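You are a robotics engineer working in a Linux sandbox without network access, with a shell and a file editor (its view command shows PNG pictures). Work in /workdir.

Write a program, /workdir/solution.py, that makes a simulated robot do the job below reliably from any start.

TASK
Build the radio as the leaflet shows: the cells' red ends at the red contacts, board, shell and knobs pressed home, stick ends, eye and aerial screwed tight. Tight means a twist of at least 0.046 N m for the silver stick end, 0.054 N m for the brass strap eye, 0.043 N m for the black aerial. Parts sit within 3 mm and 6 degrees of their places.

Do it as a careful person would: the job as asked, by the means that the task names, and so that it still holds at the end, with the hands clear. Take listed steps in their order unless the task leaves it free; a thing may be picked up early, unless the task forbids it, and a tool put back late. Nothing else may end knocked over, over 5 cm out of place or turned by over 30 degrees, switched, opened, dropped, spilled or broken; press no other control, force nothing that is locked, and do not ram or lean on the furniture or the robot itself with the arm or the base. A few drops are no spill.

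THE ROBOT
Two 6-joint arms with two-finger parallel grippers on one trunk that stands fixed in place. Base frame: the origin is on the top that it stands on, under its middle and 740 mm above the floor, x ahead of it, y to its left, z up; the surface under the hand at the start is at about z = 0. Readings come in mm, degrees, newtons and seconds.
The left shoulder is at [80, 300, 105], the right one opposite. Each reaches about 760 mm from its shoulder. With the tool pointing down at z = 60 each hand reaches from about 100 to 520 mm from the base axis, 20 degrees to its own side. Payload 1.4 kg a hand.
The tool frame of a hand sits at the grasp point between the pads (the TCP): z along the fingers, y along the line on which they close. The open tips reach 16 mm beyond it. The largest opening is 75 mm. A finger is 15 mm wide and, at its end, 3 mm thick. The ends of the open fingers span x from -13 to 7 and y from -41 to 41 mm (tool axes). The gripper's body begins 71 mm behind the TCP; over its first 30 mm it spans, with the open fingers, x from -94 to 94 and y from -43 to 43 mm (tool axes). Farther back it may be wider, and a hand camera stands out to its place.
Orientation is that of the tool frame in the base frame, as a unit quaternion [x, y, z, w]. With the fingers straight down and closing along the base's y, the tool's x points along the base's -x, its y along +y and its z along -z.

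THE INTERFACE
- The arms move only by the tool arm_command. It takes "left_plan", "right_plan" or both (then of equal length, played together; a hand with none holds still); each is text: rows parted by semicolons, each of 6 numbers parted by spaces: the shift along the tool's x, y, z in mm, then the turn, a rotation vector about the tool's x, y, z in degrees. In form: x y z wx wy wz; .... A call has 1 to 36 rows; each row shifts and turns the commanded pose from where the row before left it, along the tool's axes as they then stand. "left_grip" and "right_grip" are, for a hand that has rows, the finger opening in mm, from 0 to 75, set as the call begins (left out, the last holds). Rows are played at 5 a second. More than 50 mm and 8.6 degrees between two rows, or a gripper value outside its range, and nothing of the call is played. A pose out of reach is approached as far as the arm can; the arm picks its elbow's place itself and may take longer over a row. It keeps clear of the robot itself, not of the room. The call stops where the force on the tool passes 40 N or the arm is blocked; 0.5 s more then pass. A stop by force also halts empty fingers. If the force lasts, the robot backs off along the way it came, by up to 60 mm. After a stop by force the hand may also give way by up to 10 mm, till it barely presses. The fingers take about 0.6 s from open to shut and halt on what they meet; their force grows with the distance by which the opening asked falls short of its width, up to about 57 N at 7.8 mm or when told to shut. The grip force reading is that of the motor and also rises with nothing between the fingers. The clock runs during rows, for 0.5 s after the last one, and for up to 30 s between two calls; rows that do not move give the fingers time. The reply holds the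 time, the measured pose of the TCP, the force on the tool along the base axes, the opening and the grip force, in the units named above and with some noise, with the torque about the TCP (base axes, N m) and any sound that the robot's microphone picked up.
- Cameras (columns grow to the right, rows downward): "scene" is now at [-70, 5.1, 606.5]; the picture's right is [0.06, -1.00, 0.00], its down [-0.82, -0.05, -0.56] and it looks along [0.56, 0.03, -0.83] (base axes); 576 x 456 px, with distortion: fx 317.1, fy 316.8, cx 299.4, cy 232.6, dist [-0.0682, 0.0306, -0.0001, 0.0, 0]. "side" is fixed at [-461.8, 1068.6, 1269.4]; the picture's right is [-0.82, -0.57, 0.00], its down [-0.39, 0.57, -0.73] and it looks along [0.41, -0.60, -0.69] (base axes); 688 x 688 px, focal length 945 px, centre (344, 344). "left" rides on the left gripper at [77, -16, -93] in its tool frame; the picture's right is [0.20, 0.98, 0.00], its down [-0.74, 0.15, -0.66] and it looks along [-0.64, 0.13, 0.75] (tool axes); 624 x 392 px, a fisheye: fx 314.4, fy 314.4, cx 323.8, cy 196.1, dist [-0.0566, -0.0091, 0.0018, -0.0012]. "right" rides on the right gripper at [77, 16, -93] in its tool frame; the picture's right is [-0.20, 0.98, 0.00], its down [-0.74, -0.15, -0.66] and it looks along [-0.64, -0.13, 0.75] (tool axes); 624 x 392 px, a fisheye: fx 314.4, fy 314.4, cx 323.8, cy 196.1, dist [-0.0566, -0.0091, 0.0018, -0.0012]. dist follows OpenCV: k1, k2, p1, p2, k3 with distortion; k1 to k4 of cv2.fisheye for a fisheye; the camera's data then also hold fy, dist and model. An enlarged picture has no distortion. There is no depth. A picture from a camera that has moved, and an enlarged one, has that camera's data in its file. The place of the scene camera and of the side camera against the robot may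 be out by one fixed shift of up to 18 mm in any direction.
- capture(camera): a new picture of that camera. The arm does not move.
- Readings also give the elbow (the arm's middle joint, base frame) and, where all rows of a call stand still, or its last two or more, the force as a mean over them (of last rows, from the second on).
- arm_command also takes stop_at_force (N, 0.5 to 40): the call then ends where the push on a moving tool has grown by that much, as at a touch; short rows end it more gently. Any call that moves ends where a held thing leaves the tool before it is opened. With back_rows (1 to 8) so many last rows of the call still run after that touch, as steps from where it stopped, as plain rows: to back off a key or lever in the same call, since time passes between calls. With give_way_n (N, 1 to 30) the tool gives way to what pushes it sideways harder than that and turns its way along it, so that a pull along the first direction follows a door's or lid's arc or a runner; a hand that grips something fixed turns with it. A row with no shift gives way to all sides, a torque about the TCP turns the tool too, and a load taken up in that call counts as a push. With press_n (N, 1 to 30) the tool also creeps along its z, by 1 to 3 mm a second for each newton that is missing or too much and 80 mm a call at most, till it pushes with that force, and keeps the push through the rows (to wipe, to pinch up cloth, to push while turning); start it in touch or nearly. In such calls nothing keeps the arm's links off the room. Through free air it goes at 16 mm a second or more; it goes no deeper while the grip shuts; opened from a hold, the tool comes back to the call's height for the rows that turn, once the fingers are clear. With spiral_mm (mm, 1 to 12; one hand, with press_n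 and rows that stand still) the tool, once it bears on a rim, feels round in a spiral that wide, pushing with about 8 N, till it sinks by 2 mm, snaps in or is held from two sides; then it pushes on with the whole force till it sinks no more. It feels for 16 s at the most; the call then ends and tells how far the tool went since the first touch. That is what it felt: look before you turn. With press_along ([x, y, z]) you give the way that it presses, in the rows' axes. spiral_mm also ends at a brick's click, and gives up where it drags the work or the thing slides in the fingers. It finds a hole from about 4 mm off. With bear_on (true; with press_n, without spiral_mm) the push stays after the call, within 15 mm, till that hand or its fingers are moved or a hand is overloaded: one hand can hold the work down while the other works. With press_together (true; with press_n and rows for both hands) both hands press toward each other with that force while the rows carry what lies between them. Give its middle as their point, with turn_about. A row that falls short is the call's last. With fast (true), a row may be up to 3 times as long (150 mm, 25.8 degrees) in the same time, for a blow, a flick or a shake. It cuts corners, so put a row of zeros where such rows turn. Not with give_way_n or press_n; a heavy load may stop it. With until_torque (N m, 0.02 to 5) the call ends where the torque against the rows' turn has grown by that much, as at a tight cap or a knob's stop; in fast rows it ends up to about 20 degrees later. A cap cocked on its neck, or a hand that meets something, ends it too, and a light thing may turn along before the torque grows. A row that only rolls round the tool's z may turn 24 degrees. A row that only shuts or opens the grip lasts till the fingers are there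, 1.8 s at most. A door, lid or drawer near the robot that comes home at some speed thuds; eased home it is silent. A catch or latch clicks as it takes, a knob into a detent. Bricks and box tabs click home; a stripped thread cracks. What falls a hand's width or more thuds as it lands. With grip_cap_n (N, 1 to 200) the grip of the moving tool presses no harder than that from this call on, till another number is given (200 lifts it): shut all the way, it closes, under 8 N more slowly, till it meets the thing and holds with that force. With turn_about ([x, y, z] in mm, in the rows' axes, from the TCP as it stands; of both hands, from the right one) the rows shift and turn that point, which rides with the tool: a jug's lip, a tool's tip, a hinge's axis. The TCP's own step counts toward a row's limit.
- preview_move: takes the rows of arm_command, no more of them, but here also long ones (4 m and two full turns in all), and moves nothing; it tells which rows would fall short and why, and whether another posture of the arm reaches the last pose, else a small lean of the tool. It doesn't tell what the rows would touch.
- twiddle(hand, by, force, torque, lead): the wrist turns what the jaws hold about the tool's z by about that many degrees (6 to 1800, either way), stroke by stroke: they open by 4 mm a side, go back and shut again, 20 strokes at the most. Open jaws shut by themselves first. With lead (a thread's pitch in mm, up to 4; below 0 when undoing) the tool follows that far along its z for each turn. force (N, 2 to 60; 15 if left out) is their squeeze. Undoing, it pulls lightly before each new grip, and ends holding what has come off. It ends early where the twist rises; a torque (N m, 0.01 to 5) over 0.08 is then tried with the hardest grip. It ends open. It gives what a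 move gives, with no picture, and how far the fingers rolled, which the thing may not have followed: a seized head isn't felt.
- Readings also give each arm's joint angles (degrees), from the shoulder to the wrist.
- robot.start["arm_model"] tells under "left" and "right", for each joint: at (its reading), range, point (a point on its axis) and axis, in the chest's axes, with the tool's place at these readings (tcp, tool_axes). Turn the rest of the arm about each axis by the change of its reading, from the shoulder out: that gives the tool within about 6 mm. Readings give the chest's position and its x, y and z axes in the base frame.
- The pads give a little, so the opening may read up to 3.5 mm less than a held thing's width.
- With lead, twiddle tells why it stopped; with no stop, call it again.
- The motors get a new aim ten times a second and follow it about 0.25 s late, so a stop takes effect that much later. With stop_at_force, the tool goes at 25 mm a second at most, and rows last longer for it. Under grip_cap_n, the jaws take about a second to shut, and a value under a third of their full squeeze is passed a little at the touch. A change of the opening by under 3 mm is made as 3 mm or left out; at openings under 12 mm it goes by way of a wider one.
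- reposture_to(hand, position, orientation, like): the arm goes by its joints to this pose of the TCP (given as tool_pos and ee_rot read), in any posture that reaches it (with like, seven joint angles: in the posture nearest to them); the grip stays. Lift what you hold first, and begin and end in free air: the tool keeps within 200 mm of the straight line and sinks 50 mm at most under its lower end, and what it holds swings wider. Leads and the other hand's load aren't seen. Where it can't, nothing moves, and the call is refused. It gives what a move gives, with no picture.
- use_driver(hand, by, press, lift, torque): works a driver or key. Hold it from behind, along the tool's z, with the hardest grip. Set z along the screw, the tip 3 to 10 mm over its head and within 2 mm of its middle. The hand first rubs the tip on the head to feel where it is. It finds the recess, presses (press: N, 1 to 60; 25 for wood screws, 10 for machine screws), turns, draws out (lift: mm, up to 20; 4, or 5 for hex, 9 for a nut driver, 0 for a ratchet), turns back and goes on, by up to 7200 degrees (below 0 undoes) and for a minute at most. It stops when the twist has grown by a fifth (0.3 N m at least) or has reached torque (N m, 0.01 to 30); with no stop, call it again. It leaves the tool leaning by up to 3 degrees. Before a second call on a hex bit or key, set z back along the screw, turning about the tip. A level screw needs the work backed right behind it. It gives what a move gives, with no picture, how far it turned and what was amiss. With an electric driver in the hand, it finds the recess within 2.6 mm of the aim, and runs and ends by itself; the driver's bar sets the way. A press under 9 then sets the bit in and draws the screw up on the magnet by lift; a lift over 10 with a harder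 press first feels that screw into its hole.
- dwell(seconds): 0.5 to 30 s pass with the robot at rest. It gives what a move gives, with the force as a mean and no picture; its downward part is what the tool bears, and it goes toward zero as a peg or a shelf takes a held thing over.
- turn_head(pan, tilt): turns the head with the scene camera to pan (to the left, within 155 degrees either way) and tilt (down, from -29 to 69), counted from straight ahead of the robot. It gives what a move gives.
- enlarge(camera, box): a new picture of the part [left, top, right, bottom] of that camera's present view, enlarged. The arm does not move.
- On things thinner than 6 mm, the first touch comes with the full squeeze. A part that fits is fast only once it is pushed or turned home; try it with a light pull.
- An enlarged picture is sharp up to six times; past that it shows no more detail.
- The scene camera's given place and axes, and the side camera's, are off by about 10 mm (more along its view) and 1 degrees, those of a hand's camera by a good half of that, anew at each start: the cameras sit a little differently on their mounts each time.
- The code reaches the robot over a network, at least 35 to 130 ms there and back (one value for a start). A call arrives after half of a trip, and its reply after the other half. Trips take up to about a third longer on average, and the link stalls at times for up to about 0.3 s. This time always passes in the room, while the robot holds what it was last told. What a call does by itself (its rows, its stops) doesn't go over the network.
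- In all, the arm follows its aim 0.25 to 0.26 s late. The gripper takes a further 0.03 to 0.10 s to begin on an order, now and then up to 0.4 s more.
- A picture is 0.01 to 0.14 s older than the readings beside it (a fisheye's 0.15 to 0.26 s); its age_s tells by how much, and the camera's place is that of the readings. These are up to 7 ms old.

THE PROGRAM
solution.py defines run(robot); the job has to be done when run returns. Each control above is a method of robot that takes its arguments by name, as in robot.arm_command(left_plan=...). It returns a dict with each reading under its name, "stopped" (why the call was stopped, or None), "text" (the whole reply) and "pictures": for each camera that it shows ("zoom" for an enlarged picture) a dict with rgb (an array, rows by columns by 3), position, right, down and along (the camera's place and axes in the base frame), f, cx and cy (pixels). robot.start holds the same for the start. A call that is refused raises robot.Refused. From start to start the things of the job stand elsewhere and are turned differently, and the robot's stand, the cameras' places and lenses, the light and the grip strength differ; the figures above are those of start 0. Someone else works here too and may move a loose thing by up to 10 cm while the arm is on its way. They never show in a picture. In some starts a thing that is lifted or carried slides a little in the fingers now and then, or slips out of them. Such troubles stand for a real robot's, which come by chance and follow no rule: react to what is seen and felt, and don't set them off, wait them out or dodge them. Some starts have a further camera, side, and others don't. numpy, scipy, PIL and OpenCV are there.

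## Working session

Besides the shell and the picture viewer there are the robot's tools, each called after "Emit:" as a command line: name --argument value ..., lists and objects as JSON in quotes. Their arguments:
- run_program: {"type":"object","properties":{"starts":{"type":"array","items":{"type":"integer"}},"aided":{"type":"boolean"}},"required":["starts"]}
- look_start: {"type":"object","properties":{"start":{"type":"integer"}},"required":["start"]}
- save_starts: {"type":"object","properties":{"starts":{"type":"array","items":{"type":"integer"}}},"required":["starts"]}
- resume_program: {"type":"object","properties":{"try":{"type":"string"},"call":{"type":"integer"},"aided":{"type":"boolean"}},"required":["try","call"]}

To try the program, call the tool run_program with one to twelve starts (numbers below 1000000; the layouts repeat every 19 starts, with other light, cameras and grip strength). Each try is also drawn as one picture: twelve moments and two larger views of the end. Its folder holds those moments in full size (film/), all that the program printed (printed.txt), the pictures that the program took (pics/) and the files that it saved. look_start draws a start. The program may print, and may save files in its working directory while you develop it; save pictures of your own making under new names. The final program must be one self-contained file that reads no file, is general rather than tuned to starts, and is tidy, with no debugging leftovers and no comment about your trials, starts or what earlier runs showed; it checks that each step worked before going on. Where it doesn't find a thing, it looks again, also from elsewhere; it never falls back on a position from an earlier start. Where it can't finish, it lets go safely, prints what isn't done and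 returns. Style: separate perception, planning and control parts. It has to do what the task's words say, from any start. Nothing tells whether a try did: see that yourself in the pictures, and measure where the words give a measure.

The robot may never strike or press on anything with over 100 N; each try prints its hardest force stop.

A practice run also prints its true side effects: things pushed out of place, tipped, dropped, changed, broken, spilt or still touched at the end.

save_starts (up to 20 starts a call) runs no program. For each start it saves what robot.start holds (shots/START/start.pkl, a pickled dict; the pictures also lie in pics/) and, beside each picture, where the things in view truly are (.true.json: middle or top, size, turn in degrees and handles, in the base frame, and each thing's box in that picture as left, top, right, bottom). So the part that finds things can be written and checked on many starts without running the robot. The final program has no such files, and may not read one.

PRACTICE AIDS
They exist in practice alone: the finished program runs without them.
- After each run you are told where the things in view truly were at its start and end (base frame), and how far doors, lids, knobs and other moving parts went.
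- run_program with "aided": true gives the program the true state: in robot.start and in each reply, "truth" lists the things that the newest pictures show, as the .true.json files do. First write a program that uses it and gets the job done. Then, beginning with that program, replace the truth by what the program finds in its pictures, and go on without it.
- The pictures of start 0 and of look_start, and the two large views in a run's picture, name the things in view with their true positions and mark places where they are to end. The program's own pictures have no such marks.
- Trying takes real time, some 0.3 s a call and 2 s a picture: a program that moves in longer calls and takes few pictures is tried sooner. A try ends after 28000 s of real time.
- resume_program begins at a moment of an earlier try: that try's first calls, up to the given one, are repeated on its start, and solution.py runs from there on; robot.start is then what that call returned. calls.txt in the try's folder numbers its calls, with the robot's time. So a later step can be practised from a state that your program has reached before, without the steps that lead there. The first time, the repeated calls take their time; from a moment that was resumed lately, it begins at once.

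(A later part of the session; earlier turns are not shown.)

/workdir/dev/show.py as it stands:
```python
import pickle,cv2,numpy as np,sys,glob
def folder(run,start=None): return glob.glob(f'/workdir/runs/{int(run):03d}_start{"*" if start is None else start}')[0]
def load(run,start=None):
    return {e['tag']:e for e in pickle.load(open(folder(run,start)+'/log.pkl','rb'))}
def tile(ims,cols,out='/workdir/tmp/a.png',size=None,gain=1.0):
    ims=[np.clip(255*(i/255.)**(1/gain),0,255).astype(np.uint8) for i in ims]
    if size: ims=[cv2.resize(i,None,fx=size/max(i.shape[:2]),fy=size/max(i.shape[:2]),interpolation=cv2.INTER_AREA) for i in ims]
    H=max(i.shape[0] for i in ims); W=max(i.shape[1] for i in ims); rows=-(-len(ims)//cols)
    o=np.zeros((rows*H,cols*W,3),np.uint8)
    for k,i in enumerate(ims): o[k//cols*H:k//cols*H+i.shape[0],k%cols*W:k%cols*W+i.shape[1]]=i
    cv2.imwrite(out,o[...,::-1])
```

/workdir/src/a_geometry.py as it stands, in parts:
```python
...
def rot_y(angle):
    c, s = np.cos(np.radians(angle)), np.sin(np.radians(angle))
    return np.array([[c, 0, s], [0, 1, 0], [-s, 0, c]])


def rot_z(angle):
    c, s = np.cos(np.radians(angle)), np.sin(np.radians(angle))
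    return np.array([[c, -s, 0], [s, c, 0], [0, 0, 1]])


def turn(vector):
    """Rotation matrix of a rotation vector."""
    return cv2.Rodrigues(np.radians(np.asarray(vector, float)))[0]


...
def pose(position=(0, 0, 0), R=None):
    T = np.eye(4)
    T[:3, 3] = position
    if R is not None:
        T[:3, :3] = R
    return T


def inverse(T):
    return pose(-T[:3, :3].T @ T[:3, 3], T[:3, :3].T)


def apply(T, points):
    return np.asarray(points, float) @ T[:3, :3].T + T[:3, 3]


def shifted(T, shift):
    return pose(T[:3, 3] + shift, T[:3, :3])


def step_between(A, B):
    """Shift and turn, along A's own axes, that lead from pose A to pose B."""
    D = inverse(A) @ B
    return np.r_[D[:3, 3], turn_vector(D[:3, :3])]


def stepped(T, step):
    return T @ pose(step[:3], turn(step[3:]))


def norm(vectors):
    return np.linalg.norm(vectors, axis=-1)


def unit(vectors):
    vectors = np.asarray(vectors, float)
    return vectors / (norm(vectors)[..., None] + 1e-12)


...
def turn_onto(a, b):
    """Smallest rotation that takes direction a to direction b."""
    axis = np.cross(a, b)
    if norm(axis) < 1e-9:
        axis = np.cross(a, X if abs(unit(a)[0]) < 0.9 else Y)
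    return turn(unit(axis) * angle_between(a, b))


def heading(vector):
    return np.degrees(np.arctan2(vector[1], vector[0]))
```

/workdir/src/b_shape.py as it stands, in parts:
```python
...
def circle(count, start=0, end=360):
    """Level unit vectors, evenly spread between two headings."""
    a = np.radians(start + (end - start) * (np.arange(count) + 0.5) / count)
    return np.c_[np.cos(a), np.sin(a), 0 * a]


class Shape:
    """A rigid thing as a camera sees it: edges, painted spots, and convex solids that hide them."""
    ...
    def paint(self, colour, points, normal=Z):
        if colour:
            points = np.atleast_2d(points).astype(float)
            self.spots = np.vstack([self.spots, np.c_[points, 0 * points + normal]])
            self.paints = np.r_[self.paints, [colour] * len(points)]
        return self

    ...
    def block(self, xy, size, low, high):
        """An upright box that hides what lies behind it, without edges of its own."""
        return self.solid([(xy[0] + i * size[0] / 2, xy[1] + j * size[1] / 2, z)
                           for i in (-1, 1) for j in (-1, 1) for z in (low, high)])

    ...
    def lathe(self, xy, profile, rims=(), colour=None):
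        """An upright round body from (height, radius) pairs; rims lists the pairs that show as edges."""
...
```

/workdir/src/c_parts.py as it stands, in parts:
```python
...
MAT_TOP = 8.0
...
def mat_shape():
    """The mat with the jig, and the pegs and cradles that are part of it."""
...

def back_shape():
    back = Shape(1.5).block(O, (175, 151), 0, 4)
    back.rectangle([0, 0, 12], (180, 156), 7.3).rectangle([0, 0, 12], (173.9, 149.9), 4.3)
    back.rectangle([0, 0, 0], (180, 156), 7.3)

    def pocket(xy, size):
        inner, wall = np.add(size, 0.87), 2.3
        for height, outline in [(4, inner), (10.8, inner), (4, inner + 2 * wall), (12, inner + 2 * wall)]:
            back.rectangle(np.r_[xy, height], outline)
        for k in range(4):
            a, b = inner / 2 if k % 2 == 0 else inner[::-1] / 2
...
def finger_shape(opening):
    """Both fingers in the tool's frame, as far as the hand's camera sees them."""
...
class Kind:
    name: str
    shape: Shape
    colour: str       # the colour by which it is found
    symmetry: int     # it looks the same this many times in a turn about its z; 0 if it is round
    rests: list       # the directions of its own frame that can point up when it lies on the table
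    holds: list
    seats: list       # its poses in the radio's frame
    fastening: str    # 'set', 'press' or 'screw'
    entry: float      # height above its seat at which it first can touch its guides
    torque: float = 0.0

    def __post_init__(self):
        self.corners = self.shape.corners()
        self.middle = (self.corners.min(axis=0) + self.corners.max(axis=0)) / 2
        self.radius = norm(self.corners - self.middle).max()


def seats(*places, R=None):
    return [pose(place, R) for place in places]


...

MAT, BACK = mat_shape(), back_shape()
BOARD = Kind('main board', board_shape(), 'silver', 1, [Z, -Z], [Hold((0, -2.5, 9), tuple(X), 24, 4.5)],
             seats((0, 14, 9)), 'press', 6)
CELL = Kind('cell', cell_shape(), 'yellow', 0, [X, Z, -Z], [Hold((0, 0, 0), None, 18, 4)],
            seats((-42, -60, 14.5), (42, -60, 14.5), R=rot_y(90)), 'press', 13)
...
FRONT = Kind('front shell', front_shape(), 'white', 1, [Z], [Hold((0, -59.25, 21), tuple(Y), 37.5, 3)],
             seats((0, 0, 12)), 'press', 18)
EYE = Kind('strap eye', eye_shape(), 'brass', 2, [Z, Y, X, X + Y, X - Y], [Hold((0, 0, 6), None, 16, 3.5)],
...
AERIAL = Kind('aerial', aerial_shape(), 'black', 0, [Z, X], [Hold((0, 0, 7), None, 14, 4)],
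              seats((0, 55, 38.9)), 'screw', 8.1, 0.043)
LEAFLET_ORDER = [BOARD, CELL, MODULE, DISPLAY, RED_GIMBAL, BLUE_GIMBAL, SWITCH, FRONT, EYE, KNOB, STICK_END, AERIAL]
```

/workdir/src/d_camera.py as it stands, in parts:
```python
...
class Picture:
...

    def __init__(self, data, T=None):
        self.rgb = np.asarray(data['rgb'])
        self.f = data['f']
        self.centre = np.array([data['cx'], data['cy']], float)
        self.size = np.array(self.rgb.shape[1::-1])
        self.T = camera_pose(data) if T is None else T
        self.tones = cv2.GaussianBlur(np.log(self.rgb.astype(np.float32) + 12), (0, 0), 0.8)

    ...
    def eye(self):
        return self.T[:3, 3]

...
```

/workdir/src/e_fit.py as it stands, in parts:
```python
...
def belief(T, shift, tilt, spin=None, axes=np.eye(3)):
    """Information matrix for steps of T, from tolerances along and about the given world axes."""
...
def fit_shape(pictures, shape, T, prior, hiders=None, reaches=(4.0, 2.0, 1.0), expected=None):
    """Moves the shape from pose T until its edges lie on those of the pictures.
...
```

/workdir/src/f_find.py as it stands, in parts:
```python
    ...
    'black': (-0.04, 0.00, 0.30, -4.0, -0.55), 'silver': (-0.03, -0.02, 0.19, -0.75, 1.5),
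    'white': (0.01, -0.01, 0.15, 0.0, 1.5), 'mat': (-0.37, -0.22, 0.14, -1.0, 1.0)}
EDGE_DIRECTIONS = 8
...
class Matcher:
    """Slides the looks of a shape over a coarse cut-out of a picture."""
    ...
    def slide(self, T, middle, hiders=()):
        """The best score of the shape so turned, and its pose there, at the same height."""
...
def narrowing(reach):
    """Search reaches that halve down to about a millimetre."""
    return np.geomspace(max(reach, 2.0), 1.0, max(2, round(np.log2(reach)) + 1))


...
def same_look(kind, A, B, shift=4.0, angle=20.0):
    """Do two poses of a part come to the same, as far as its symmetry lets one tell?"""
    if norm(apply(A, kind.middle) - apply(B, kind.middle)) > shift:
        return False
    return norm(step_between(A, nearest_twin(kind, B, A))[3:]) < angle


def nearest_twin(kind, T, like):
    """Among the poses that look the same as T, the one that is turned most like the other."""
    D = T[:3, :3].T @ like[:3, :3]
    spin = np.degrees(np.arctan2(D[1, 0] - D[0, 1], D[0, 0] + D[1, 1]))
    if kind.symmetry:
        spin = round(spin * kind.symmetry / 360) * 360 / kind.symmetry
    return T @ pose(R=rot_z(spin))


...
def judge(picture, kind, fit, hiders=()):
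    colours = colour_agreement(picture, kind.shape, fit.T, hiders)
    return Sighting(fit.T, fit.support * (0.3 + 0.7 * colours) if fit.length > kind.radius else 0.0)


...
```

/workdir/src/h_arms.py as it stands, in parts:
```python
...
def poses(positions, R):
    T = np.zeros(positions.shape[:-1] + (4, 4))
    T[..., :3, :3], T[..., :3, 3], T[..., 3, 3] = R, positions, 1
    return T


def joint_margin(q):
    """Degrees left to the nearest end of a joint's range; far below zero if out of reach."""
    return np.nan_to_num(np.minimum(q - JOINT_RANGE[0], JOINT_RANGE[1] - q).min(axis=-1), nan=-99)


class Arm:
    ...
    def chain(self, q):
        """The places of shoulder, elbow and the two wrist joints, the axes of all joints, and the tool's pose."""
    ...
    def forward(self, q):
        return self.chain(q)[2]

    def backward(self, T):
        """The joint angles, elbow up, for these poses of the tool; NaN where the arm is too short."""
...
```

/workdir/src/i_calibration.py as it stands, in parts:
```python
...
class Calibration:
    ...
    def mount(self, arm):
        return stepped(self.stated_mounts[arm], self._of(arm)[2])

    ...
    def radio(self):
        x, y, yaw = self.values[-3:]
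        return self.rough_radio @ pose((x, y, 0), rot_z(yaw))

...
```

View /workdir/tmp/a.png

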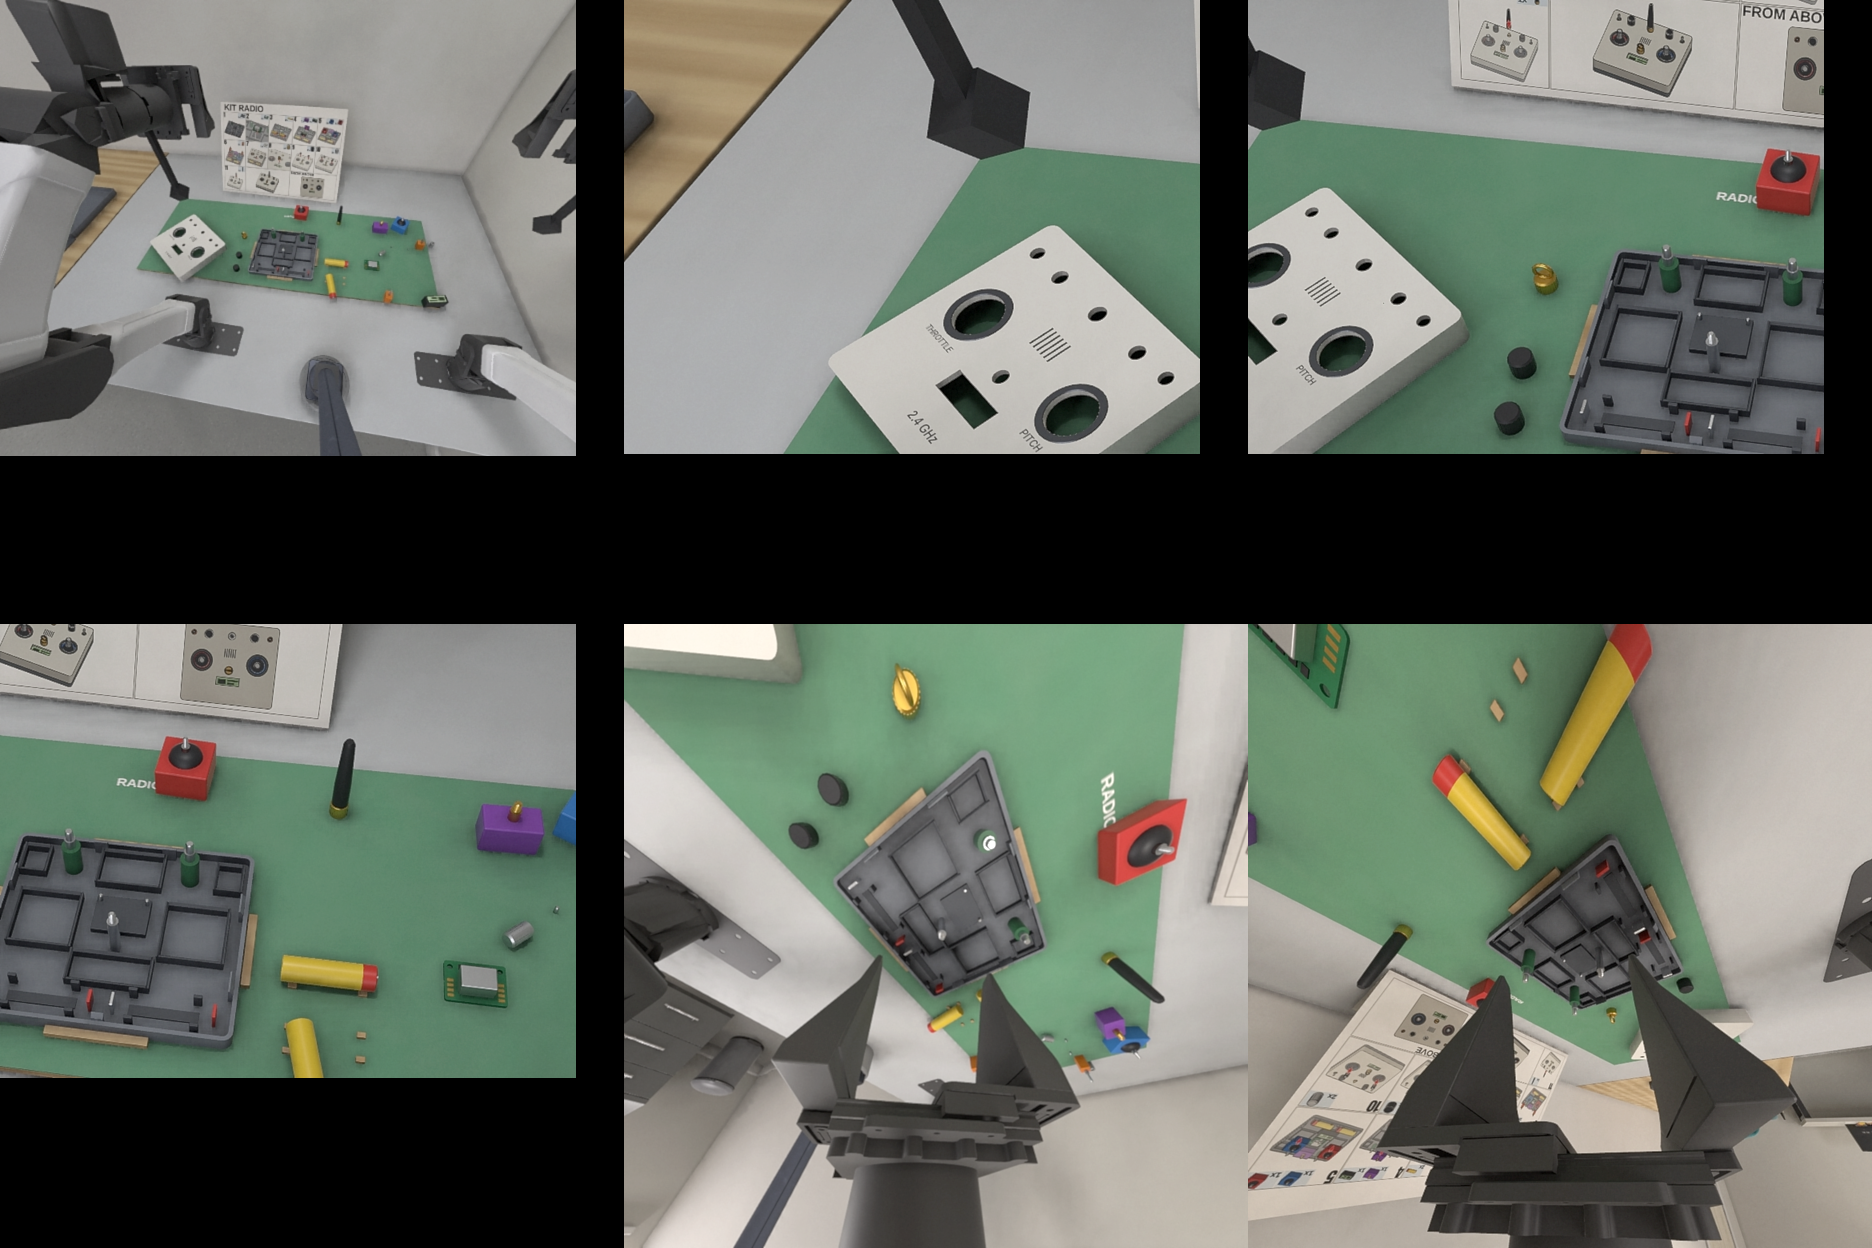

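```bash
cd /workdir
cat > src/g_map.py <<'E'


# ======================================================================
# Perception: what stands where
# ======================================================================

class HeightMap:
    """The height of whatever stands on the table, in cells of a millimetre."""

    ORIGIN, SIZE = np.array([-150, -700]), (1000, 1550)
    MARGINS = (1, 3, 6, 12, 18, 24)

    def __init__(self, things):
        """things lists (shape, pose) pairs."""
        self.heights = np.zeros(self.SIZE, np.float32)
        solids = [apply(T, corners) for shape, T in things for corners in shape.solids]
        for corners in sorted(solids, key=lambda c: c[:, 2].max()):
            outline = cv2.convexHull(np.round(16 * (corners[:, :2] - self.ORIGIN)[:, ::-1]).astype(np.int32))
            cv2.fillConvexPoly(self.heights, outline, float(corners[:, 2].max()), shift=4)

    @staticmethod
    def _disc(radius):
        return cv2.getStructuringElement(cv2.MORPH_ELLIPSE, (2 * radius + 1,) * 2)

    @functools.cached_property
    def _widened(self):
        layers = [self.heights]
        for growth in np.diff(np.r_[0, self.MARGINS]):
            layers.append(cv2.dilate(layers[-1], self._disc(growth)))
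        return np.array(layers[1:])

    @functools.cached_property
    def _narrowed(self):
        return cv2.erode(self.heights, self._disc(2))

    def _cells(self, points):
        return tuple(np.clip((points[..., k] - self.ORIGIN[k] + 0.5).astype(int), 0, self.SIZE[k] - 1) for k in (0, 1))

    def height(self, points, level):
        """The greatest height within the margin of this level around each point."""
        return self._widened[(np.minimum(level, len(self.MARGINS) - 1), *self._cells(points))]

    def floor(self, points):
        """The height of what is wide enough to carry a part at these points."""
        return self._narrowed[self._cells(points)]


@dataclass(eq=False)
class Part:
    kind: Kind
    T: np.ndarray = None  # None while it is in a hand or its place is unknown
    seat: int = None      # which of its kind's seats it has been put on
    sure: bool = True     # false while it is open which end of it has the hole


class Bench:
    """The table with the radio, the leaflet and the parts."""

    def __init__(self, radio):
        self.radio = radio
        self.leaflet = (ANY_LEAFLET, np.eye(4))
        self.parts = [Part(kind) for kind in LEAFLET_ORDER for _ in kind.seats]

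    def seat_pose(self, kind, seat):
        return self.radio @ kind.seats[seat]

    def placed(self, without=None):
        return [part for part in self.parts if part.T is not None and part is not without]

    def heights(self, without=None):
        fixed = [(MAT, self.radio), (BACK, self.radio), (WALLS, self.radio), (STAND, np.eye(4)),
                 (self.leaflet[0], self.radio @ self.leaflet[1])]
        return HeightMap(fixed + [(part.kind.shape, part.T) for part in self.placed(without)])

    def hiders(self, picture, point, radius, without=None):
        """What may stand between a picture's camera and a ball around this point."""
        def in_the_way(centre, size):
            sight = point - picture.eye
            along = np.clip((centre - picture.eye) @ sight / (sight @ sight), 0, 1)
            return norm(picture.eye + along * sight - centre) < size + radius
        things = [(part.kind.shape, part.T, 1.0) for part in self.placed(without)
                  if in_the_way(apply(part.T, part.kind.middle), part.kind.radius)]
        if without is not BACK and in_the_way(self.radio[:3, 3], 120):
            things.append((BACK, self.radio, 1.0))
        return things + picture.hiders
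E
python - <<'E'
import re
p='/workdir/src/c_parts.py'; s=open(p).read()
s=s.replace('''def back_shape():
    back = Shape(1.5).block(O, (175, 151), 0, 4)
''','''def leaflet_shape(width, foot):
    """The sheet on its stand, leaning back from the foot, as a stair of blocks."""
    sheet = Shape()
    for k in range(12):
        sheet.block((0, foot + 85 + 6.5 * k), (width, 170 - 13 * k), -MAT_TOP, 21 * (k + 1))
    return sheet


def stand_shape():
    """What the robot itself has standing on the table, in the base frame."""
    stand = Shape().lathe(O, [(0, 52), (48, 52)]).lathe(O, [(48, 38), (300, 38)])
    for side in (-1, 1):
        stand.block((60, side * 300), (72, 202), 0, 8).lathe((60, side * 300), [(0, 45), (150, 45)])
    return stand


def back_shape():
    back = Shape(1.5).block(O, (175, 151), 0, 4)
    back.paint('shell', [(x, y, 4) for x in (-65, -45, 45, 65) for y in (-36, -8, 16)])
''')
s=s.replace('''MAT, BACK = mat_shape(), back_shape()
''','''MAT, BACK, STAND = mat_shape(), back_shape(), stand_shape()
WALLS = Shape().block((710, 0), (200, 2000), 0, 2000)
ANY_LEAFLET = leaflet_shape(760, 222)
''')
s=s.replace('''        self.radius = norm(self.corners - self.middle).max()
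''','''        self.radius = norm(self.corners - self.middle).max()
        self.spins = 0 if self.holds[0].closing is None else self.symmetry  # its symmetry to the fingers
''')
open(p,'w').write(s)
p='/workdir/src/f_find.py'; s=open(p).read()
s=s.replace("""    'white': (0.01, -0.01, 0.15, 0.0, 1.5), 'mat'""","""    'shell': (-0.04, 0.04, 0.2, -1.6, 0.1), 'white': (0.01, -0.01, 0.15, 0.0, 1.5), 'mat'""")
s=s.replace("nearest_twin(kind, B, A)","nearest_twin(kind.symmetry, B, A)").replace("def nearest_twin(kind, T, like):\n    \"\"\"Among the poses that look the same as T,","def nearest_twin(symmetry, T, like):\n    \"\"\"Among the poses that this symmetry makes the same as T,")
s=s.replace("""    if kind.symmetry:
        spin = round(spin * kind.symmetry / 360) * 360 / kind.symmetry""","""    if symmetry:
        spin = round(spin * symmetry / 360) * 360 / symmetry""")
s+='''

def find_radio(picture, guess, reach, yaws, tilt):
    """Fits the back shell to a picture whose camera may be far from where it is thought to be."""
    matcher = Matcher(picture, BACK, guess[:3, 3], 75, reach)
    matches = sorted((matcher.slide(guess @ pose(R=rot_z(yaw)), 8 * Z, picture.hiders) for yaw in yaws), key=lambda m: -m[0])
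    fits = []
    for T, first in itertools.product([matches[0][1], guess, matches[1][1]], (6, 14)):
        fit = fit_shape([picture], BACK, T, belief(T, 20, tilt), [picture.hiders], narrowing(first))
        fits.append(fit_shape([picture], BACK, fit.T, belief(T, 40, 2 * tilt), [picture.hiders], (2, 1, 0.7)))
        if fits[-1].support > 0.68:
            break
    return max(fits, key=lambda fit: fit.support)


def find_fingers(pictures, openings):
    """Fits the fingers to pictures that are posed in the tool's frame, each with its own opening."""
    prior, first = belief(np.eye(4), 6, 0.6), finger_shape(openings[0])
    starts = [pose(shift) for shift in itertools.product((-7, 0, 7), (-6, 0, 6), (-7, 0, 7))]
    rough = [fit_shape(pictures[:1], first, T, prior, reaches=(4, 2), expected=np.eye(4)) for T in starts]
    T = max(rough, key=lambda fit: fit.support).T
    return [fit_shape([picture], finger_shape(opening), T, prior, reaches=(2, 1, 0.7), expected=np.eye(4))
            for picture, opening in zip(pictures, openings)]


def fit_held(picture, kind, T, tool, hiders):
    """Fits a part between the fingers: where it is expected, or else where it has slid."""
    axes = tool[:3, :3]
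    firm = fit_shape([picture], kind.shape, T, belief(T, (1.2, 0.4, 0.4), (0.4, 0.5, 0.4), axes=axes), [hiders], (3, 1.5, 1))
    loose = belief(T, (4, 0.5, 5), (0.7, 8, 0.7), axes=axes)
    slid = max((fit_shape([picture], kind.shape, shifted(T, -drop * Z), loose, [hiders], (5, 2.5, 1.5, 1), T)
                for drop in (0, 5)), key=lambda fit: fit.support)
    return judge(picture, kind, slid if slid.support > firm.support + 0.06 else firm, hiders)
'''
open(p,'w').write(s)
p='/workdir/src/d_camera.py'; s=open(p).read()
s=s.replace("def __init__(self, data, T=None):","def __init__(self, data, T=None, hiders=()):").replace("""        self.tones =""","""        self.hiders = list(hiders)  # the camera's own hand, if it has one
        self.tones =""")
open(p,'w').write(s)
E
cat > src/k_plan.py <<'E'


# ======================================================================
# Planning: room for the hand
# ======================================================================

TIP = 16.0  # how far the fingertips reach past the TCP
# The finger, from its tip back: z, x of its slanted edge, thickness, level of the margin that it needs.
FINGER = [(16, -6, 3, 0), (12, -9, 3.7, 0), (7, -13, 4.5, 0), (1, -18, 5.5, 1), (-9, -27, 7.2, 1), (-19, -35, 11, 2),
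          (-30, -45, 15, 2), (-41, -61, 19.5, 2), (-52, -78, 25, 2), (-62, -94, 30, 3)]
# For ever wider margins: the room wanted under the fingertips and under the rest, and the cost of lacking it.
CROWDING = [(1.2, 3.0, np.inf), (1.7, 5.0, 4.0), (2.2, 8.0, 2.0), (2.2, 11.0, 0.7)]
LEAST_JOINT_MARGIN = 3.5


@functools.lru_cache(maxsize=256)
def hand_points(arm, narrowest, widest):
    """Points on the hand, in the tool's frame, while it opens from one width to another, and their margin levels."""
    rows = []
    for z, back, thickness, level in FINGER:
        pitch = 4 + 4 * level + 4 * (level > 1)
        outer = widest / 2 + thickness
        for x in np.linspace(back, 7, int(np.ceil((7 - back) / pitch)) + 1):
            for y in np.linspace(narrowest / 2 + 1, outer, int(np.ceil((outer - narrowest / 2 - 1) / pitch)) + 1):
                rows += [(x, y, z, level), (x, -y, z, level)]
    rows += [(x, y, z, 3) for x in np.linspace(-94, 10, 6) for y in (-43, -15, 15, 43) for z in (-71, -105)]
    rows += [(x, arm.sign * y, z, 3) for x, z in [(35, -100), (62, -90), (78, -80), (94, -95)] for y in (3, 29)]
    rows += [(-44 + x, y, -145, 4) for x, y, _ in 35 * circle(6)]
    rows = np.array(rows)
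    return rows[:, :3], rows[:, 3].astype(int)


def crowding(heights, tools, points, levels):
    """For each pose of the tool, a cost for how near its points come to other things; infinite if they touch."""
    world = points @ tools[:, :3, :3].swapaxes(1, 2) + tools[:, None, :3, 3]
    cost = np.zeros(len(tools))
    suspects = np.arange(len(tools))
    for wider, (under_tips, under_rest, price) in reversed(list(enumerate(CROWDING))):
        room = world[suspects, :, 2] - heights.height(world[suspects], levels + wider)
        suspects = suspects[(room < np.where(levels == 0, under_tips, under_rest)).any(axis=1)]
        cost[suspects] += price
    return cost


def distance_to_line(points, a, b):
    along = np.clip(((points - a) * (b - a)).sum(axis=-1) / ((b - a) ** 2).sum(axis=-1), 0, 1)
    return norm(points - a - along[..., None] * (b - a))


def room_to_itself(arm, q):
    """Roughly how far the hand and wrist stay from the robot's own base, upper arm and mast."""
    (shoulder, elbow, wrist, palm), _, T = arm.chain(q)
    balls = [((T @ np.r_[centre, 1])[..., :3], radius) for centre, radius in
             [((0, 0, 0), 12), ((-42, 0, -63), 64), ((80, 18 * arm.sign, -95), 14)]] + [(palm, 40), (wrist, 56)]
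    body = [(arm.base, arm.base + 90 * Z, 72), (shoulder, elbow, 40), (0 * Z, 28 * Z, 68), (90 * Z, 600 * Z - 80 * X, 22)]
    return np.min([distance_to_line(centre, a, b) - radius - girth for centre, radius in balls for a, b, girth in body], axis=0)


def strain(arm, q):
    """A cost for postures near the ends of the joints' ranges or near the robot itself; infinite if past them."""
    cost = np.full(len(q), np.inf)
    margin = joint_margin(q)
    fine = margin > LEAST_JOINT_MARGIN
    room = room_to_itself(arm, q[fine])
    cost[fine] = ((np.maximum(12 - margin[fine], 0) / 6) ** 2 + (np.maximum(45 - q[fine, 2], 0) / 12) ** 2
                  + np.where(room > 0, np.maximum(25 - room, 0) / 4, np.inf))
    return cost


def links_touch(arm, q, heights):
    """For each posture: does the forearm or wrist come too near to anything?"""
    (_, elbow, wrist, palm), _, _ = arm.chain(q)
    centres = np.stack([(elbow + wrist) / 2, wrist, palm], axis=1)
    points = centres[:, :, None] + 48 * circle(8) - 35 * Z
    return (points[..., 2] < heights.height(points, 5)).any(axis=(1, 2))


# ======================================================================
# Planning: grasps, and the legs by which a part gets to its seat
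# ======================================================================

HOVER = 45.0       # the hand looks at a part from so far back
LIFT = 22.0        # a held part is lifted and lowered straight over this height
TAKE_GAP = 5.0     # room between each finger and the part before they close
RELEASE_GAP = 2.5  # the same after they have let go
LEAN = 10.0        # a steeply held part is set down leaning by so much, and settles
LEG_COST = 14.0


@dataclass(eq=False)
class Grasp:
    T: np.ndarray  # the tool's pose in the part's frame
    width: float
    slant: float   # the angle between the fingers and the part's own down
    cost: float


@dataclass
class Leg:
    """One carry of a part, from where it lies to a place on the table or to its seat."""
    arm: Arm
    grasp: Grasp
    take: np.ndarray  # the tool's poses at both ends
    put: np.ndarray
    last: bool
    cost: float


@functools.lru_cache(maxsize=None)
def grasps_of(kind):
    upright = [(0, 1), (0, 0.6), (15, 0.7), (30, 0.4)]
    steep = [(slant, share) for slant in (45, 52, 135, 142) for share in (0, 0.4)]
    lying = [(90, 1), (90, 0.6), (72, 0.6), (108, 0.6)]
    ways = lying + steep + [(58, 0.3), (122, 0.3)] if kind is CELL else upright
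    if kind is not CELL and len(kind.rests) > 1:
        ways = ways + steep + lying + [(180, 0.6)]
    grasps = []
    for hold, (slant, share) in itertools.product(kind.holds, ways):
        across = X if hold.closing is None else np.array(hold.closing)
        for side, way in itertools.product((1, -1) if kind.spins == 1 else (1,), (1, -1) if slant % 180 else (1,)):
            along = turn(way * slant * across) @ -Z
            R = np.c_[np.cross(side * across, along), side * across, along]
            T = pose(hold.centre + (share * hold.depth - TIP) * along, R)
            grasps.append(Grasp(T, hold.width, slant, 2.5 * (1 - share) + hold.width / 50))
    return grasps


def twins(kind, T):
    """The poses that are the same as T to the fingers."""
    if kind.spins or abs(T[2, 2]) > 0.8:
        count = kind.spins or 24
        return [T @ pose(R=rot_z(360 * k / count)) for k in range(count)]
    level = T @ pose(R=rot_z(90 + heading(T[2, :3])))
    return [level, level @ pose(R=rot_z(180))]


def leaned(tools, grasps, kind):
    """The tool's poses for setting down, turned toward upright where they are steep."""
    tools = tools.copy()
    if kind is not AERIAL:
        for k in np.flatnonzero(tools[:, 2, 2] > -np.cos(np.radians(40))):
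            tools[k] = tools[k] @ leaning_step(kind, grasps[k], np.sign(tools[k, 2, 0]))
            tools[k, 2, 3] += np.sin(np.radians(LEAN)) * grasps[k].width / 2
    return tools


@functools.lru_cache(maxsize=None)
def leaning_step(kind, grasp, way):
    middle = pose(apply(inverse(grasp.T), kind.middle))
    return middle @ pose(R=rot_y(-way * LEAN)) @ inverse(middle)


class Access:
    """What it costs each arm to take or put a part at each of some places with each grasp."""

    def __init__(self, kind, places, heights, purpose, barred, wanted=True):
        grasps = np.array(grasps_of(kind))
        alike = [twins(kind, T) for T in places]
        owners = np.repeat(np.arange(len(places)), [len(group) for group in alike])
        tools = np.concatenate(alike)[:, None] @ np.array([grasp.T for grasp in grasps])
        steepest = {'take': 50, 'put': 60, 'seat': 21 if kind.fastening == 'set' else 17 if kind is AERIAL else 5}[purpose]
        twin, grasp = np.nonzero((tools[..., 2, 2] < -np.cos(np.radians(steepest))) & (np.abs(tools[..., 2, 1]) < 0.33) & wanted)
        tools = leaned(tools[twin, grasp], grasps[grasp], kind) if purpose == 'put' else tools[twin, grasp]
        self.costs = np.full((len(places), len(ARMS), len(grasps)), np.inf)
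        self.tools = np.zeros(self.costs.shape + (4, 4))
        for a, arm in enumerate(ARMS):
            costs = self._costs(kind, arm, tools, grasps[grasp], heights, purpose, barred)
            order = np.argsort(-costs)
            self.costs[owners[twin[order]], a, grasp[order]] = costs[order]
            self.tools[owners[twin[order]], a, grasp[order]] = tools[order]

    @staticmethod
    def _costs(kind, arm, tools, grasps, heights, purpose, barred):
        q = arm.backward(tools)
        tilt = np.degrees(np.arccos(np.clip(-tools[:, 2, 2], -1, 1)))
        costs = strain(arm, q) + (tilt / (6 if purpose == 'seat' else 25)) ** 2 + 8 * np.abs(tools[:, 2, 1])
        costs += (q[:, 5] / 100) ** 2 * (4 if purpose == 'seat' and kind.fastening == 'screw' else 0.5)
        rise = LIFT + (kind.entry if purpose == 'seat' else 0)
        for shift in (-HOVER * tools[:, :3, 2], rise * Z):
            costs += 0.5 * strain(arm, arm.backward(poses(tools[:, :3, 3] + shift, tools[:, :3, :3])))
        for other, T in barred:
            if other is arm:
                alike = np.einsum('nij,ij->n', tools[:, :3, :3], T[:3, :3]) > 1 + 2 * np.cos(np.radians(12))
                costs[alike & (norm(tools[:, :3, 3] - T[:3, 3]) < 12)] = np.inf
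        costs[np.isnan(costs)] = np.inf
        costs[np.flatnonzero(costs < np.inf)[links_touch(arm, q[costs < np.inf], heights)]] = np.inf
        widths = np.array([grasp.width for grasp in grasps])
        raised = kind.spare * Z * (purpose == 'seat')
        for width in set(widths):
            chosen = np.flatnonzero((widths == width) & (costs < np.inf))
            points = hand_points(arm, width, width + 2 * (TAKE_GAP if purpose == 'take' else RELEASE_GAP))
            costs[chosen] += crowding(heights, poses(tools[chosen, :3, 3] + raised, tools[chosen, :3, :3]), *points)
        return costs


def free_spots(kind, bench, heights, count=26):
    """Level, empty spots on the mat and the table before it, spread over where the hands work best."""
    spots = np.array([(x, y, 0) for x in range(130, 480, 10) for y in range(-340, 480, 10)], float)
    spots[:, 2] = heights.floor(spots)
    flat = norm((kind.corners - kind.middle)[:, :2]).max() if kind in (AERIAL, FRONT) else kind.radius
    around = spots[:, None] + np.vstack([r * circle(int(r / 2) + 6) for r in np.linspace(0, flat + 4, int(flat / 8) + 2)])
    level = (heights.floor(around) > spots[:, 2:] - 0.5).all(axis=1) & (spots[:, 2] < MAT_TOP + 0.5)
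    spots = spots[level & (heights.height(around, 3) < spots[:, 2:] + 0.5).all(axis=1)]
    openness = (heights.height(spots[:, None] + np.vstack([r * circle(12) for r in (30, 60, 90)]), 4) < 15).mean(axis=1)
    reach = np.sort([np.abs(norm(spots - arm.base) - 310) for arm in ARMS], axis=0)
    merit = 3 * openness - reach[0] / 100 - np.minimum(reach[1], 200) / 150 + (spots[:, 2] > 0)
    chosen = []
    while len(chosen) < count and np.isfinite(merit).any():
        chosen.append(spots[merit.argmax()])
        merit[norm(spots - chosen[-1]) < 42] = -np.inf
    return chosen


def resting_places(kind, T, spots):
    """Poses in which the part, now at pose T, could be set down on these spots."""
    natural = kind.rests[0]
    rests = [natural] if abs(T[2, :3] @ natural if kind is CELL else max(T[2, 2], 0)) > 0.8 or kind is CELL else kind.rests
    places = []
    for up in [up for up in rests if up[2] > -0.5 and (kind.spins or not up[1])]:
        period = 360 if up[2] < 0.5 else 360 / kind.spins if kind.spins else 20
        for yaw in np.arange(0, period, 20):
            R = rot_z(yaw) @ turn_onto(up, Z)
            low = ((kind.corners - kind.middle) @ R[2]).min()
            places += [pose(spot - low * Z - R @ kind.middle, R) for spot in spots]
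    return places


def plan_leg(part, seat, bench, barred, near=None):
    """The first leg of the cheapest way to the seat, or None.

    barred lists (arm, tool pose) pairs to stay away from; near is such a pair for a hand that is already there.
    """
    kind, heights = part.kind, bench.heights(without=part)
    source = Access(kind, [part.T], heights, 'take', barred)
    goal = Access(kind, [seat], heights, 'seat', barred)
    grasp_costs = np.array([grasp.cost for grasp in grasps_of(kind)])
    first = source.costs[0] + grasp_costs
    if not part.sure:
        first += 6 * (np.abs(source.tools[0, ..., :3, 2] @ part.T[:3, 2]) < 0.5)
    if near:
        turned = 3 - np.einsum('gij,ij->g', source.tools[0, ARMS.index(near[0]), :, :3, :3], near[1][:3, :3])
        first[ARMS.index(near[0])] -= 2.5 * (turned < 0.06) + 1

    def leg(a, g, put, last, cost):
        return Leg(ARMS[a], grasps_of(kind)[g], source.tools[0, a, g], put, last, cost) if cost < np.inf else None

    totals = first + goal.costs[0]
    a, g = np.unravel_index(totals.argmin(), totals.shape)
    best = leg(a, g, goal.tools[0, a, g], True, totals[a, g])
    if totals[a, g] < LEG_COST + 2 + first.min() + goal.costs.min() or first.min() == np.inf:
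        return best
    places = resting_places(kind, part.T, free_spots(kind, bench, heights))
    if not places:
        return best
    takes = Access(kind, places, heights, 'take', barred).costs + grasp_costs
    puts = Access(kind, places, heights, 'put', barred)
    onward = goal.costs[0]
    for _ in range(3):
        from_place = LEG_COST + (takes + onward).min(axis=(1, 2))
        by_place = puts.costs + from_place[:, None, None]
        onward = np.minimum(goal.costs[0], by_place.min(axis=0))
    totals = first + by_place
    place, a, g = np.unravel_index(totals.argmin(), totals.shape)
    if best is None or totals[place, a, g] < best.cost:
        return leg(a, g, puts.tools[place, a, g], False, totals[place, a, g])
    return best


# ======================================================================
# Planning: paths
# ======================================================================

def between(a, b, pitch=3.0):
    """Postures from a to b, evenly in the joints."""
    return np.linspace(a, b, int(np.abs(b - a).max() / pitch) + 2)


def straight(A, B, pitch=8.0):
    """Poses of the tool on the straight way from A to B."""
    step = step_between(A, B)
    count = int(max(norm(step[:3]) / pitch, norm(step[3:]) / 4)) + 1
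    return np.array([stepped(A, step * k / count) for k in range(count + 1)])


def rising(arm, T, height):
    """Postures that take the tool straight up from T, tilting outward only as far as the arm's reach asks."""
    postures, tilts = [arm.backward(T)], np.arange(0, 70, 1.5)
    pitch_axis = rot_z(arm.sign * postures[0][0]) @ Y
    turns = np.array([turn(-tilt * pitch_axis) for tilt in tilts]) @ T[:3, :3]
    least = min(LEAST_JOINT_MARGIN, joint_margin(postures[0]) - 0.5)
    for z in np.arange(T[2, 3] + 10, height + 10, 10):
        q = arm.backward(poses(np.tile([*T[:2, 3], z], (len(turns), 1)), turns))
        fine = np.flatnonzero((joint_margin(q) >= least) & (q[:, 2] > min(30, postures[0][2])))
        if not len(fine):
            break
        postures.append(q[fine[0]])
        turns = turns[fine[0]:]
    return np.array(postures)


def plan_route(arm, start, goal, heights, opening, load=None):
    """Stretches of postures from one pose of the tool to another, no higher than is needed; None if there is no way.

    load holds points of a held part, in the tool's frame.
    """
    points, levels = hand_points(arm, round(opening), round(opening))
    if load is not None:
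        points, levels = np.vstack([points, load]), np.r_[levels, np.ones(len(load), int)]
    step = step_between(start, goal)
    short = norm(step[:3]) < 25 and norm(step[3:]) < 20
    best = (np.inf, None)
    for detour, height in itertools.product((False, True), (0, 70, 90, 110, 130, 155, 185, 220)):
        up, down = rising(arm, start, height), rising(arm, goal, height)[::-1]
        via = [np.r_[(up[-1][0] + down[0][0]) / 2, 0, 95, 65, 90, (up[-1][5] + down[0][5]) / 2]] * detour
        stops = [up[-1], *via, down[0]]
        across = np.vstack([between(a, b, 1.5) for a, b in zip(stops, stops[1:])])
        everything = np.vstack([up, across, down])
        room = room_to_itself(arm, everything)
        if links_touch(arm, everything, heights).any() or room.min() < min(5, room[0] - 1, room[-1] - 1):
            continue
        tools = arm.forward(across)
        tools[:, 2, 3] -= 0 if short else 8
        cost = crowding(heights, tools, points, np.maximum(levels, 0 if short else 2)).max() + detour
        if cost < best[0]:
            best = (cost, [stretch for stretch in (up, across, down) if len(stretch) > 1])
        if cost <= (7 if short else detour):
            break
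    return best[1]


def calibration_postures(arm, calibration, heights, count=300):
    """Clear postures of many kinds from which the hand's camera sees the whole back shell."""
    draws = np.random.default_rng(0).uniform([-30, -40, 45, 0, 45, -112], [110, 50, 140, 82, 135, 112], (60000, 6))
    tools = arm.forward(draws)
    sight = np.linalg.solve(tools, np.r_[calibration.radio[:3, 3], 1][:, None])[:, :3, 0] - calibration.mount(arm)[:3, 3]
    seen = ((unit(sight) @ unit([-0.3, -0.1 * arm.sign, 1]) > np.cos(np.radians(14))) & (norm(sight) > 210)
            & ((tools[:, :3, :3] @ unit(sight)[..., None])[:, 2, 0] < -0.5) & (norm(sight) < 430) & (tools[:, 2, 3] > 135))
    q = draws[seen]
    q = q[(strain(arm, q) < 2) & ~links_touch(arm, q, heights)]
    points, levels = hand_points(arm, 75, 75)
    lowered = arm.forward(q) - 105 * np.outer(np.eye(4)[2], np.eye(4)[3])
    return q[crowding(heights, lowered, points, levels + 3) < np.inf][:count]
E
python - <<'E'
p='/workdir/src/c_parts.py'; s=open(p).read()
s=s.replace("""    torque: float = 0.0
""","""    torque: float = 0.0
    spare: float = 0.0  # it is let go this far above its seat, where the fingers have no room to go on
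""")
s=s.replace("seats((0, 0, 12)), 'press', 18)","seats((0, 0, 12)), 'press', 18, spare=4)")
open(p,'w').write(s)
E
cat > tmp/v2.py <<'E'
exec(open('/workdir/dev/lib.py').read())
import json,time,pickle
from multiprocessing import Pool
exec(open('/workdir/dev/truth.py').read())
def job(s):
    bench=bench_from_truth(layout_truth(s)); out=[]; t0=time.time(); legs=0
    for kind in LEAFLET_ORDER:
        for i,part in enumerate([p for p in bench.parts if p.kind is kind]):
            seat=bench.seat_pose(kind,i); txt=''
            for n in range(5):
                leg=plan_leg(part,seat,bench,[])
                if leg is None: txt+=' NONE'; break
                hov=stepped(leg.take,np.r_[0,0,-HOVER,0,0,0]); home=leg.arm.forward(np.array([0,0,100,70,90,0.]))
                r1=plan_route(leg.arm,home,hov,bench.heights(),min(75,leg.grasp.width+24))
                r2=plan_route(leg.arm,shifted(leg.take,LIFT*Z),shifted(leg.put,(LIFT+kind.entry*leg.last)*Z),bench.heights(part),leg.grasp.width,apply(inverse(leg.grasp.T),kind.corners))
                txt+=f' {leg.arm.side[0]}{leg.grasp.slant}'+(f':{leg.cost:.0f}' if n==0 else '')+('!1' if r1 is None else '')+('!2' if r2 is None else ''); legs+=1
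                if leg.last: break
                T=leg.put@inverse(leg.grasp.T); up=max(kind.rests,key=lambda u:unit(u)@T[2,:3]) if kind.spins or abs(T[2,2])>.8 else T[2,:3]*[1,1,0]
                R=turn_onto(T[:3,:3]@up,Z)@T[:3,:3]; c=apply(T,kind.middle); c[2]=bench.heights(part).floor(c[None])[0]-((kind.corners-kind.middle)@R[2]).min(); part.T=pose(c-R@kind.middle,R)
            part.T=seat; part.seat=i; out.append(kind.name.split()[-1][:4]+txt)
    return f'{s} legs {legs} {time.time()-t0:.0f}s: '+'|'.join(out)
for r in Pool(2).imap(job,[int(a) for a in sys.argv[1:]] or range(19)): print(r,flush=True)
E
cat > dev/truth.py <<'E'
def layout_truth(s):
    import json,glob
    T={}
    for f in sorted(glob.glob(f'/workdir/shots/{s}/pics/*.true.json')):
        d=json.load(open(f)); d=d if isinstance(d,list) else d.get('things',d)
        for t in d: T[(t['name'],tuple(t['centre']))]=t
    return list(T.values())
def truth_pose(K,t):
    yaw,tilt=t['yaw'],t['tilt']
    if K is CELL: R=rot_z(yaw)@rot_y(90)
    else: R=rot_z(yaw)@rot_y(tilt if tilt>30 else 0)
    T=pose(np.array(t['centre'])-R@K.middle,R); low=apply(T,K.corners)[:,2].min()
    return shifted(T,-min(low,0)*Z)
def bench_from_truth(tr):
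    a=[t for t in tr if 'aerial' in t['name']][0]['centre']; b=Bench(pose([a[0]-140,a[1]+150,8.],rot_z(-90)))
    for t in tr:
        K=[k for k in LEAFLET_ORDER if k.name in t['name']][0]; p=[p for p in b.parts if p.kind is K and p.T is None][0]; p.T=truth_pose(K,t)
    return b
E
export OMP_NUM_THREADS=1 OPENBLAS_NUM_THREADS=1; python tmp/v2.py
```

```text
0 legs 17 11s: boar r0:8|cell NONE|cell NONE|modu r15:9|disp r0:3|gimb l0:7|gimb r0:4|swit r52:30!1 l0|swit r0:5|shel l0:2|eye l0:2|knob l0:4|knob l0:4|end r52:33 l0|end r52:33 l0|aeri r15:13
1 legs 22 17s: boar l15:19 l0|cell NONE|cell NONE|modu r0:18 l0|disp l0:17 l0|gimb l0:4|gimb r15:11|swit r0:19 l0|swit r15:11|shel l0:1|eye l90:45 l45 l0|knob l0:7|knob l0:3|end r52:32 l0|end r52:28 l0|aeri l15:13
2 legs 19 15s: boar r0:18 l0|cell NONE|cell NONE|modu r15:13|disp r15:12|gimb l0:5|gimb r0:7|swit l0:4|swit l15:11|shel l0:1|eye l45:25 l0|knob l0:4|knob l0:3|end r90:44 l52!1 l0|end r52:32 l0|aeri l0:6
3 legs 20 20s: boar l0:11|cell NONE|cell NONE|modu l15:9|disp l0:17 l0|gimb l0:6|gimb r15:11|swit l0:4|swit r72:45 l0|shel l0:5|eye l90:38 r52 l0|knob l15:21 l0|knob l0:3|end r90:43 l52 l0|end NONE|aeri l0:6
4 legs 20 14s: boar r0:4|cell NONE|cell NONE|modu r15:9|disp r15:12|gimb r30:23 l0|gimb r0:4|swit r0:22 l0|swit r0:10|shel l0:1|eye l90:39 l52 l0|knob l0:2|knob l0:5|end r52:33 l0|end r52:30!1 r0|aeri r15:13
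5 legs 19 14s: boar r0:8|cell NONE|cell NONE|modu r15:9|disp r0:3|gimb l0:5|gimb l45:25 l0|swit r0:21 l0|swit r0:5|shel l0:1|eye l90:38 l45 l0|knob NONE|knob l0:4|end l52:32 l0|end r52:28 l0|aeri r15:13
6 legs 16 9s: boar l0:4|cell NONE|cell NONE|modu l0:4|disp r0:4|gimb l0:5|gimb r0:5|swit r0:20 l0|swit r0:5|shel l0:1|eye l0:2|knob NONE|knob l0:3|end l52:32 l0|end r52:28 l0|aeri r15:13
7 legs 19 17s: boar r0:5|cell NONE|cell NONE|modu r15:9|disp r0:3|gimb l0:4|gimb r0:4|swit r0:22 l0|swit r108:46 r52 r0|shel l0:1|eye NONE|knob l0:10|knob l0:5|end r52:33 l0|end r90:45 r52 r0|aeri r15:13
8 legs 21 15s: boar r0:18 l0|cell NONE|cell NONE|modu r0:18 l0|disp r15:18 l0|gimb l15:18|gimb r15:11|swit r0:18 l0|swit l0:4|shel l0:2|eye l52:24 l0|knob l0:1|knob l0:3|end l52:32 l0|end r52:33 l0|aeri l15:13
9 legs 23 20s: boar r0:18 l0|cell NONE|cell NONE|modu r0:18 l0|disp r0:17 l0|gimb l15:14|gimb r15:16|swit r0:18 l0|swit r0:18 l0|shel l0:1|eye l90:45 r45 l0|knob l0:1|knob l0:3|end r52:28 l0|end r52:33!1 l0|aeri l0:7
10 legs 18 15s: boar r0:18 l0|cell NONE|cell NONE|modu l15:14|disp l0:2|gimb l0:12|gimb r15:11|swit l15:12|swit NONE|shel l0:1|eye l90:39 l45 l0|knob l0:2|knob l0:3|end r52:32 l0|end r52:29 l0|aeri l15:13
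11 legs 20 14s: boar l0:4|cell NONE|cell NONE|modu r0:18 l0|disp l15:12|gimb l0:6|gimb r15:13|swit l15:11|swit r0:18 l0|shel l0:1|eye l90:38 l45 l0|knob l0:1|knob l0:3|end l52:32 l0|end r52:28 l0|aeri l0:7
12 legs 16 11s: boar r15:19 l0|cell NONE|cell NONE|modu l0:3|disp r0:2|gimb r15:14|gimb r0:4|swit NONE|swit r0:5|shel NONE|eye r45:26 l0|knob NONE|knob l0:3|end r0:20 l0|end r90:44 r52 l0|aeri r15:13
13 legs 21 16s: boar r0:21 l0|cell NONE|cell NONE|modu r0:18 l0|disp l15:11|gimb l15:11|gimb r15:11|swit r0:18 l0|swit r52:33!1 l0|shel l0:1|eye l52:24 l0|knob l0:1|knob l0:3|end r52:28 l0|end r52:29 l0|aeri l15:13
14 legs 20 16s: boar r0:18 l0|cell NONE|cell NONE|modu r15:20 l0|disp l0:3|gimb l0:4|gimb r15:11|swit NONE|swit r15:11|shel l0:1|eye l90:38 l45 l0|knob l0:1|knob l0:3|end r52:32 l0|end r90:43 l52 l0|aeri l15:13
15 legs 21 17s: boar r0:18 l0|cell NONE|cell NONE|modu l30:23 l0|disp r0:17 l0|gimb l0:5|gimb r15:18|swit l0:4|swit l0:4|shel l0:5|eye l90:38 r52 l0|knob l0:2|knob l0:3|end r52:32 l0|end r52:28 l0|aeri l0:6
16 legs 19 16s: boar l0:5|cell NONE|cell NONE|modu r0:19 l0|disp r15:13|gimb NONE|gimb r15:11|swit r0:18 l0|swit r15:11|shel l0:1|eye l90:38 l45 l0|knob l0:15|knob l0:3|end r52:32 l0|end r52:32 l0|aeri l15:13
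17 legs 21 17s: boar r0:19 l0|cell NONE|cell NONE|modu r0:18 l0|disp r15:12|gimb l0:4|gimb r15:11|swit r0:18 l0|swit l0:10|shel l0:16 l0|eye l0:2|knob l0:2|knob l0:4|end l52:28 l0|end r135:52!1 r52 l0|aeri l15:13
18 legs 18 15s: boar r0:18 l0|cell NONE|cell NONE|modu r15:9|disp r0:3|gimb l0:4|gimb r0:4|swit l0:5|swit NONE|shel l0:16 l0|eye l90:45 l52 l0|knob NONE|knob l0:4|end r52:28 l0|end r52:33 l0|aeri r15:13
```

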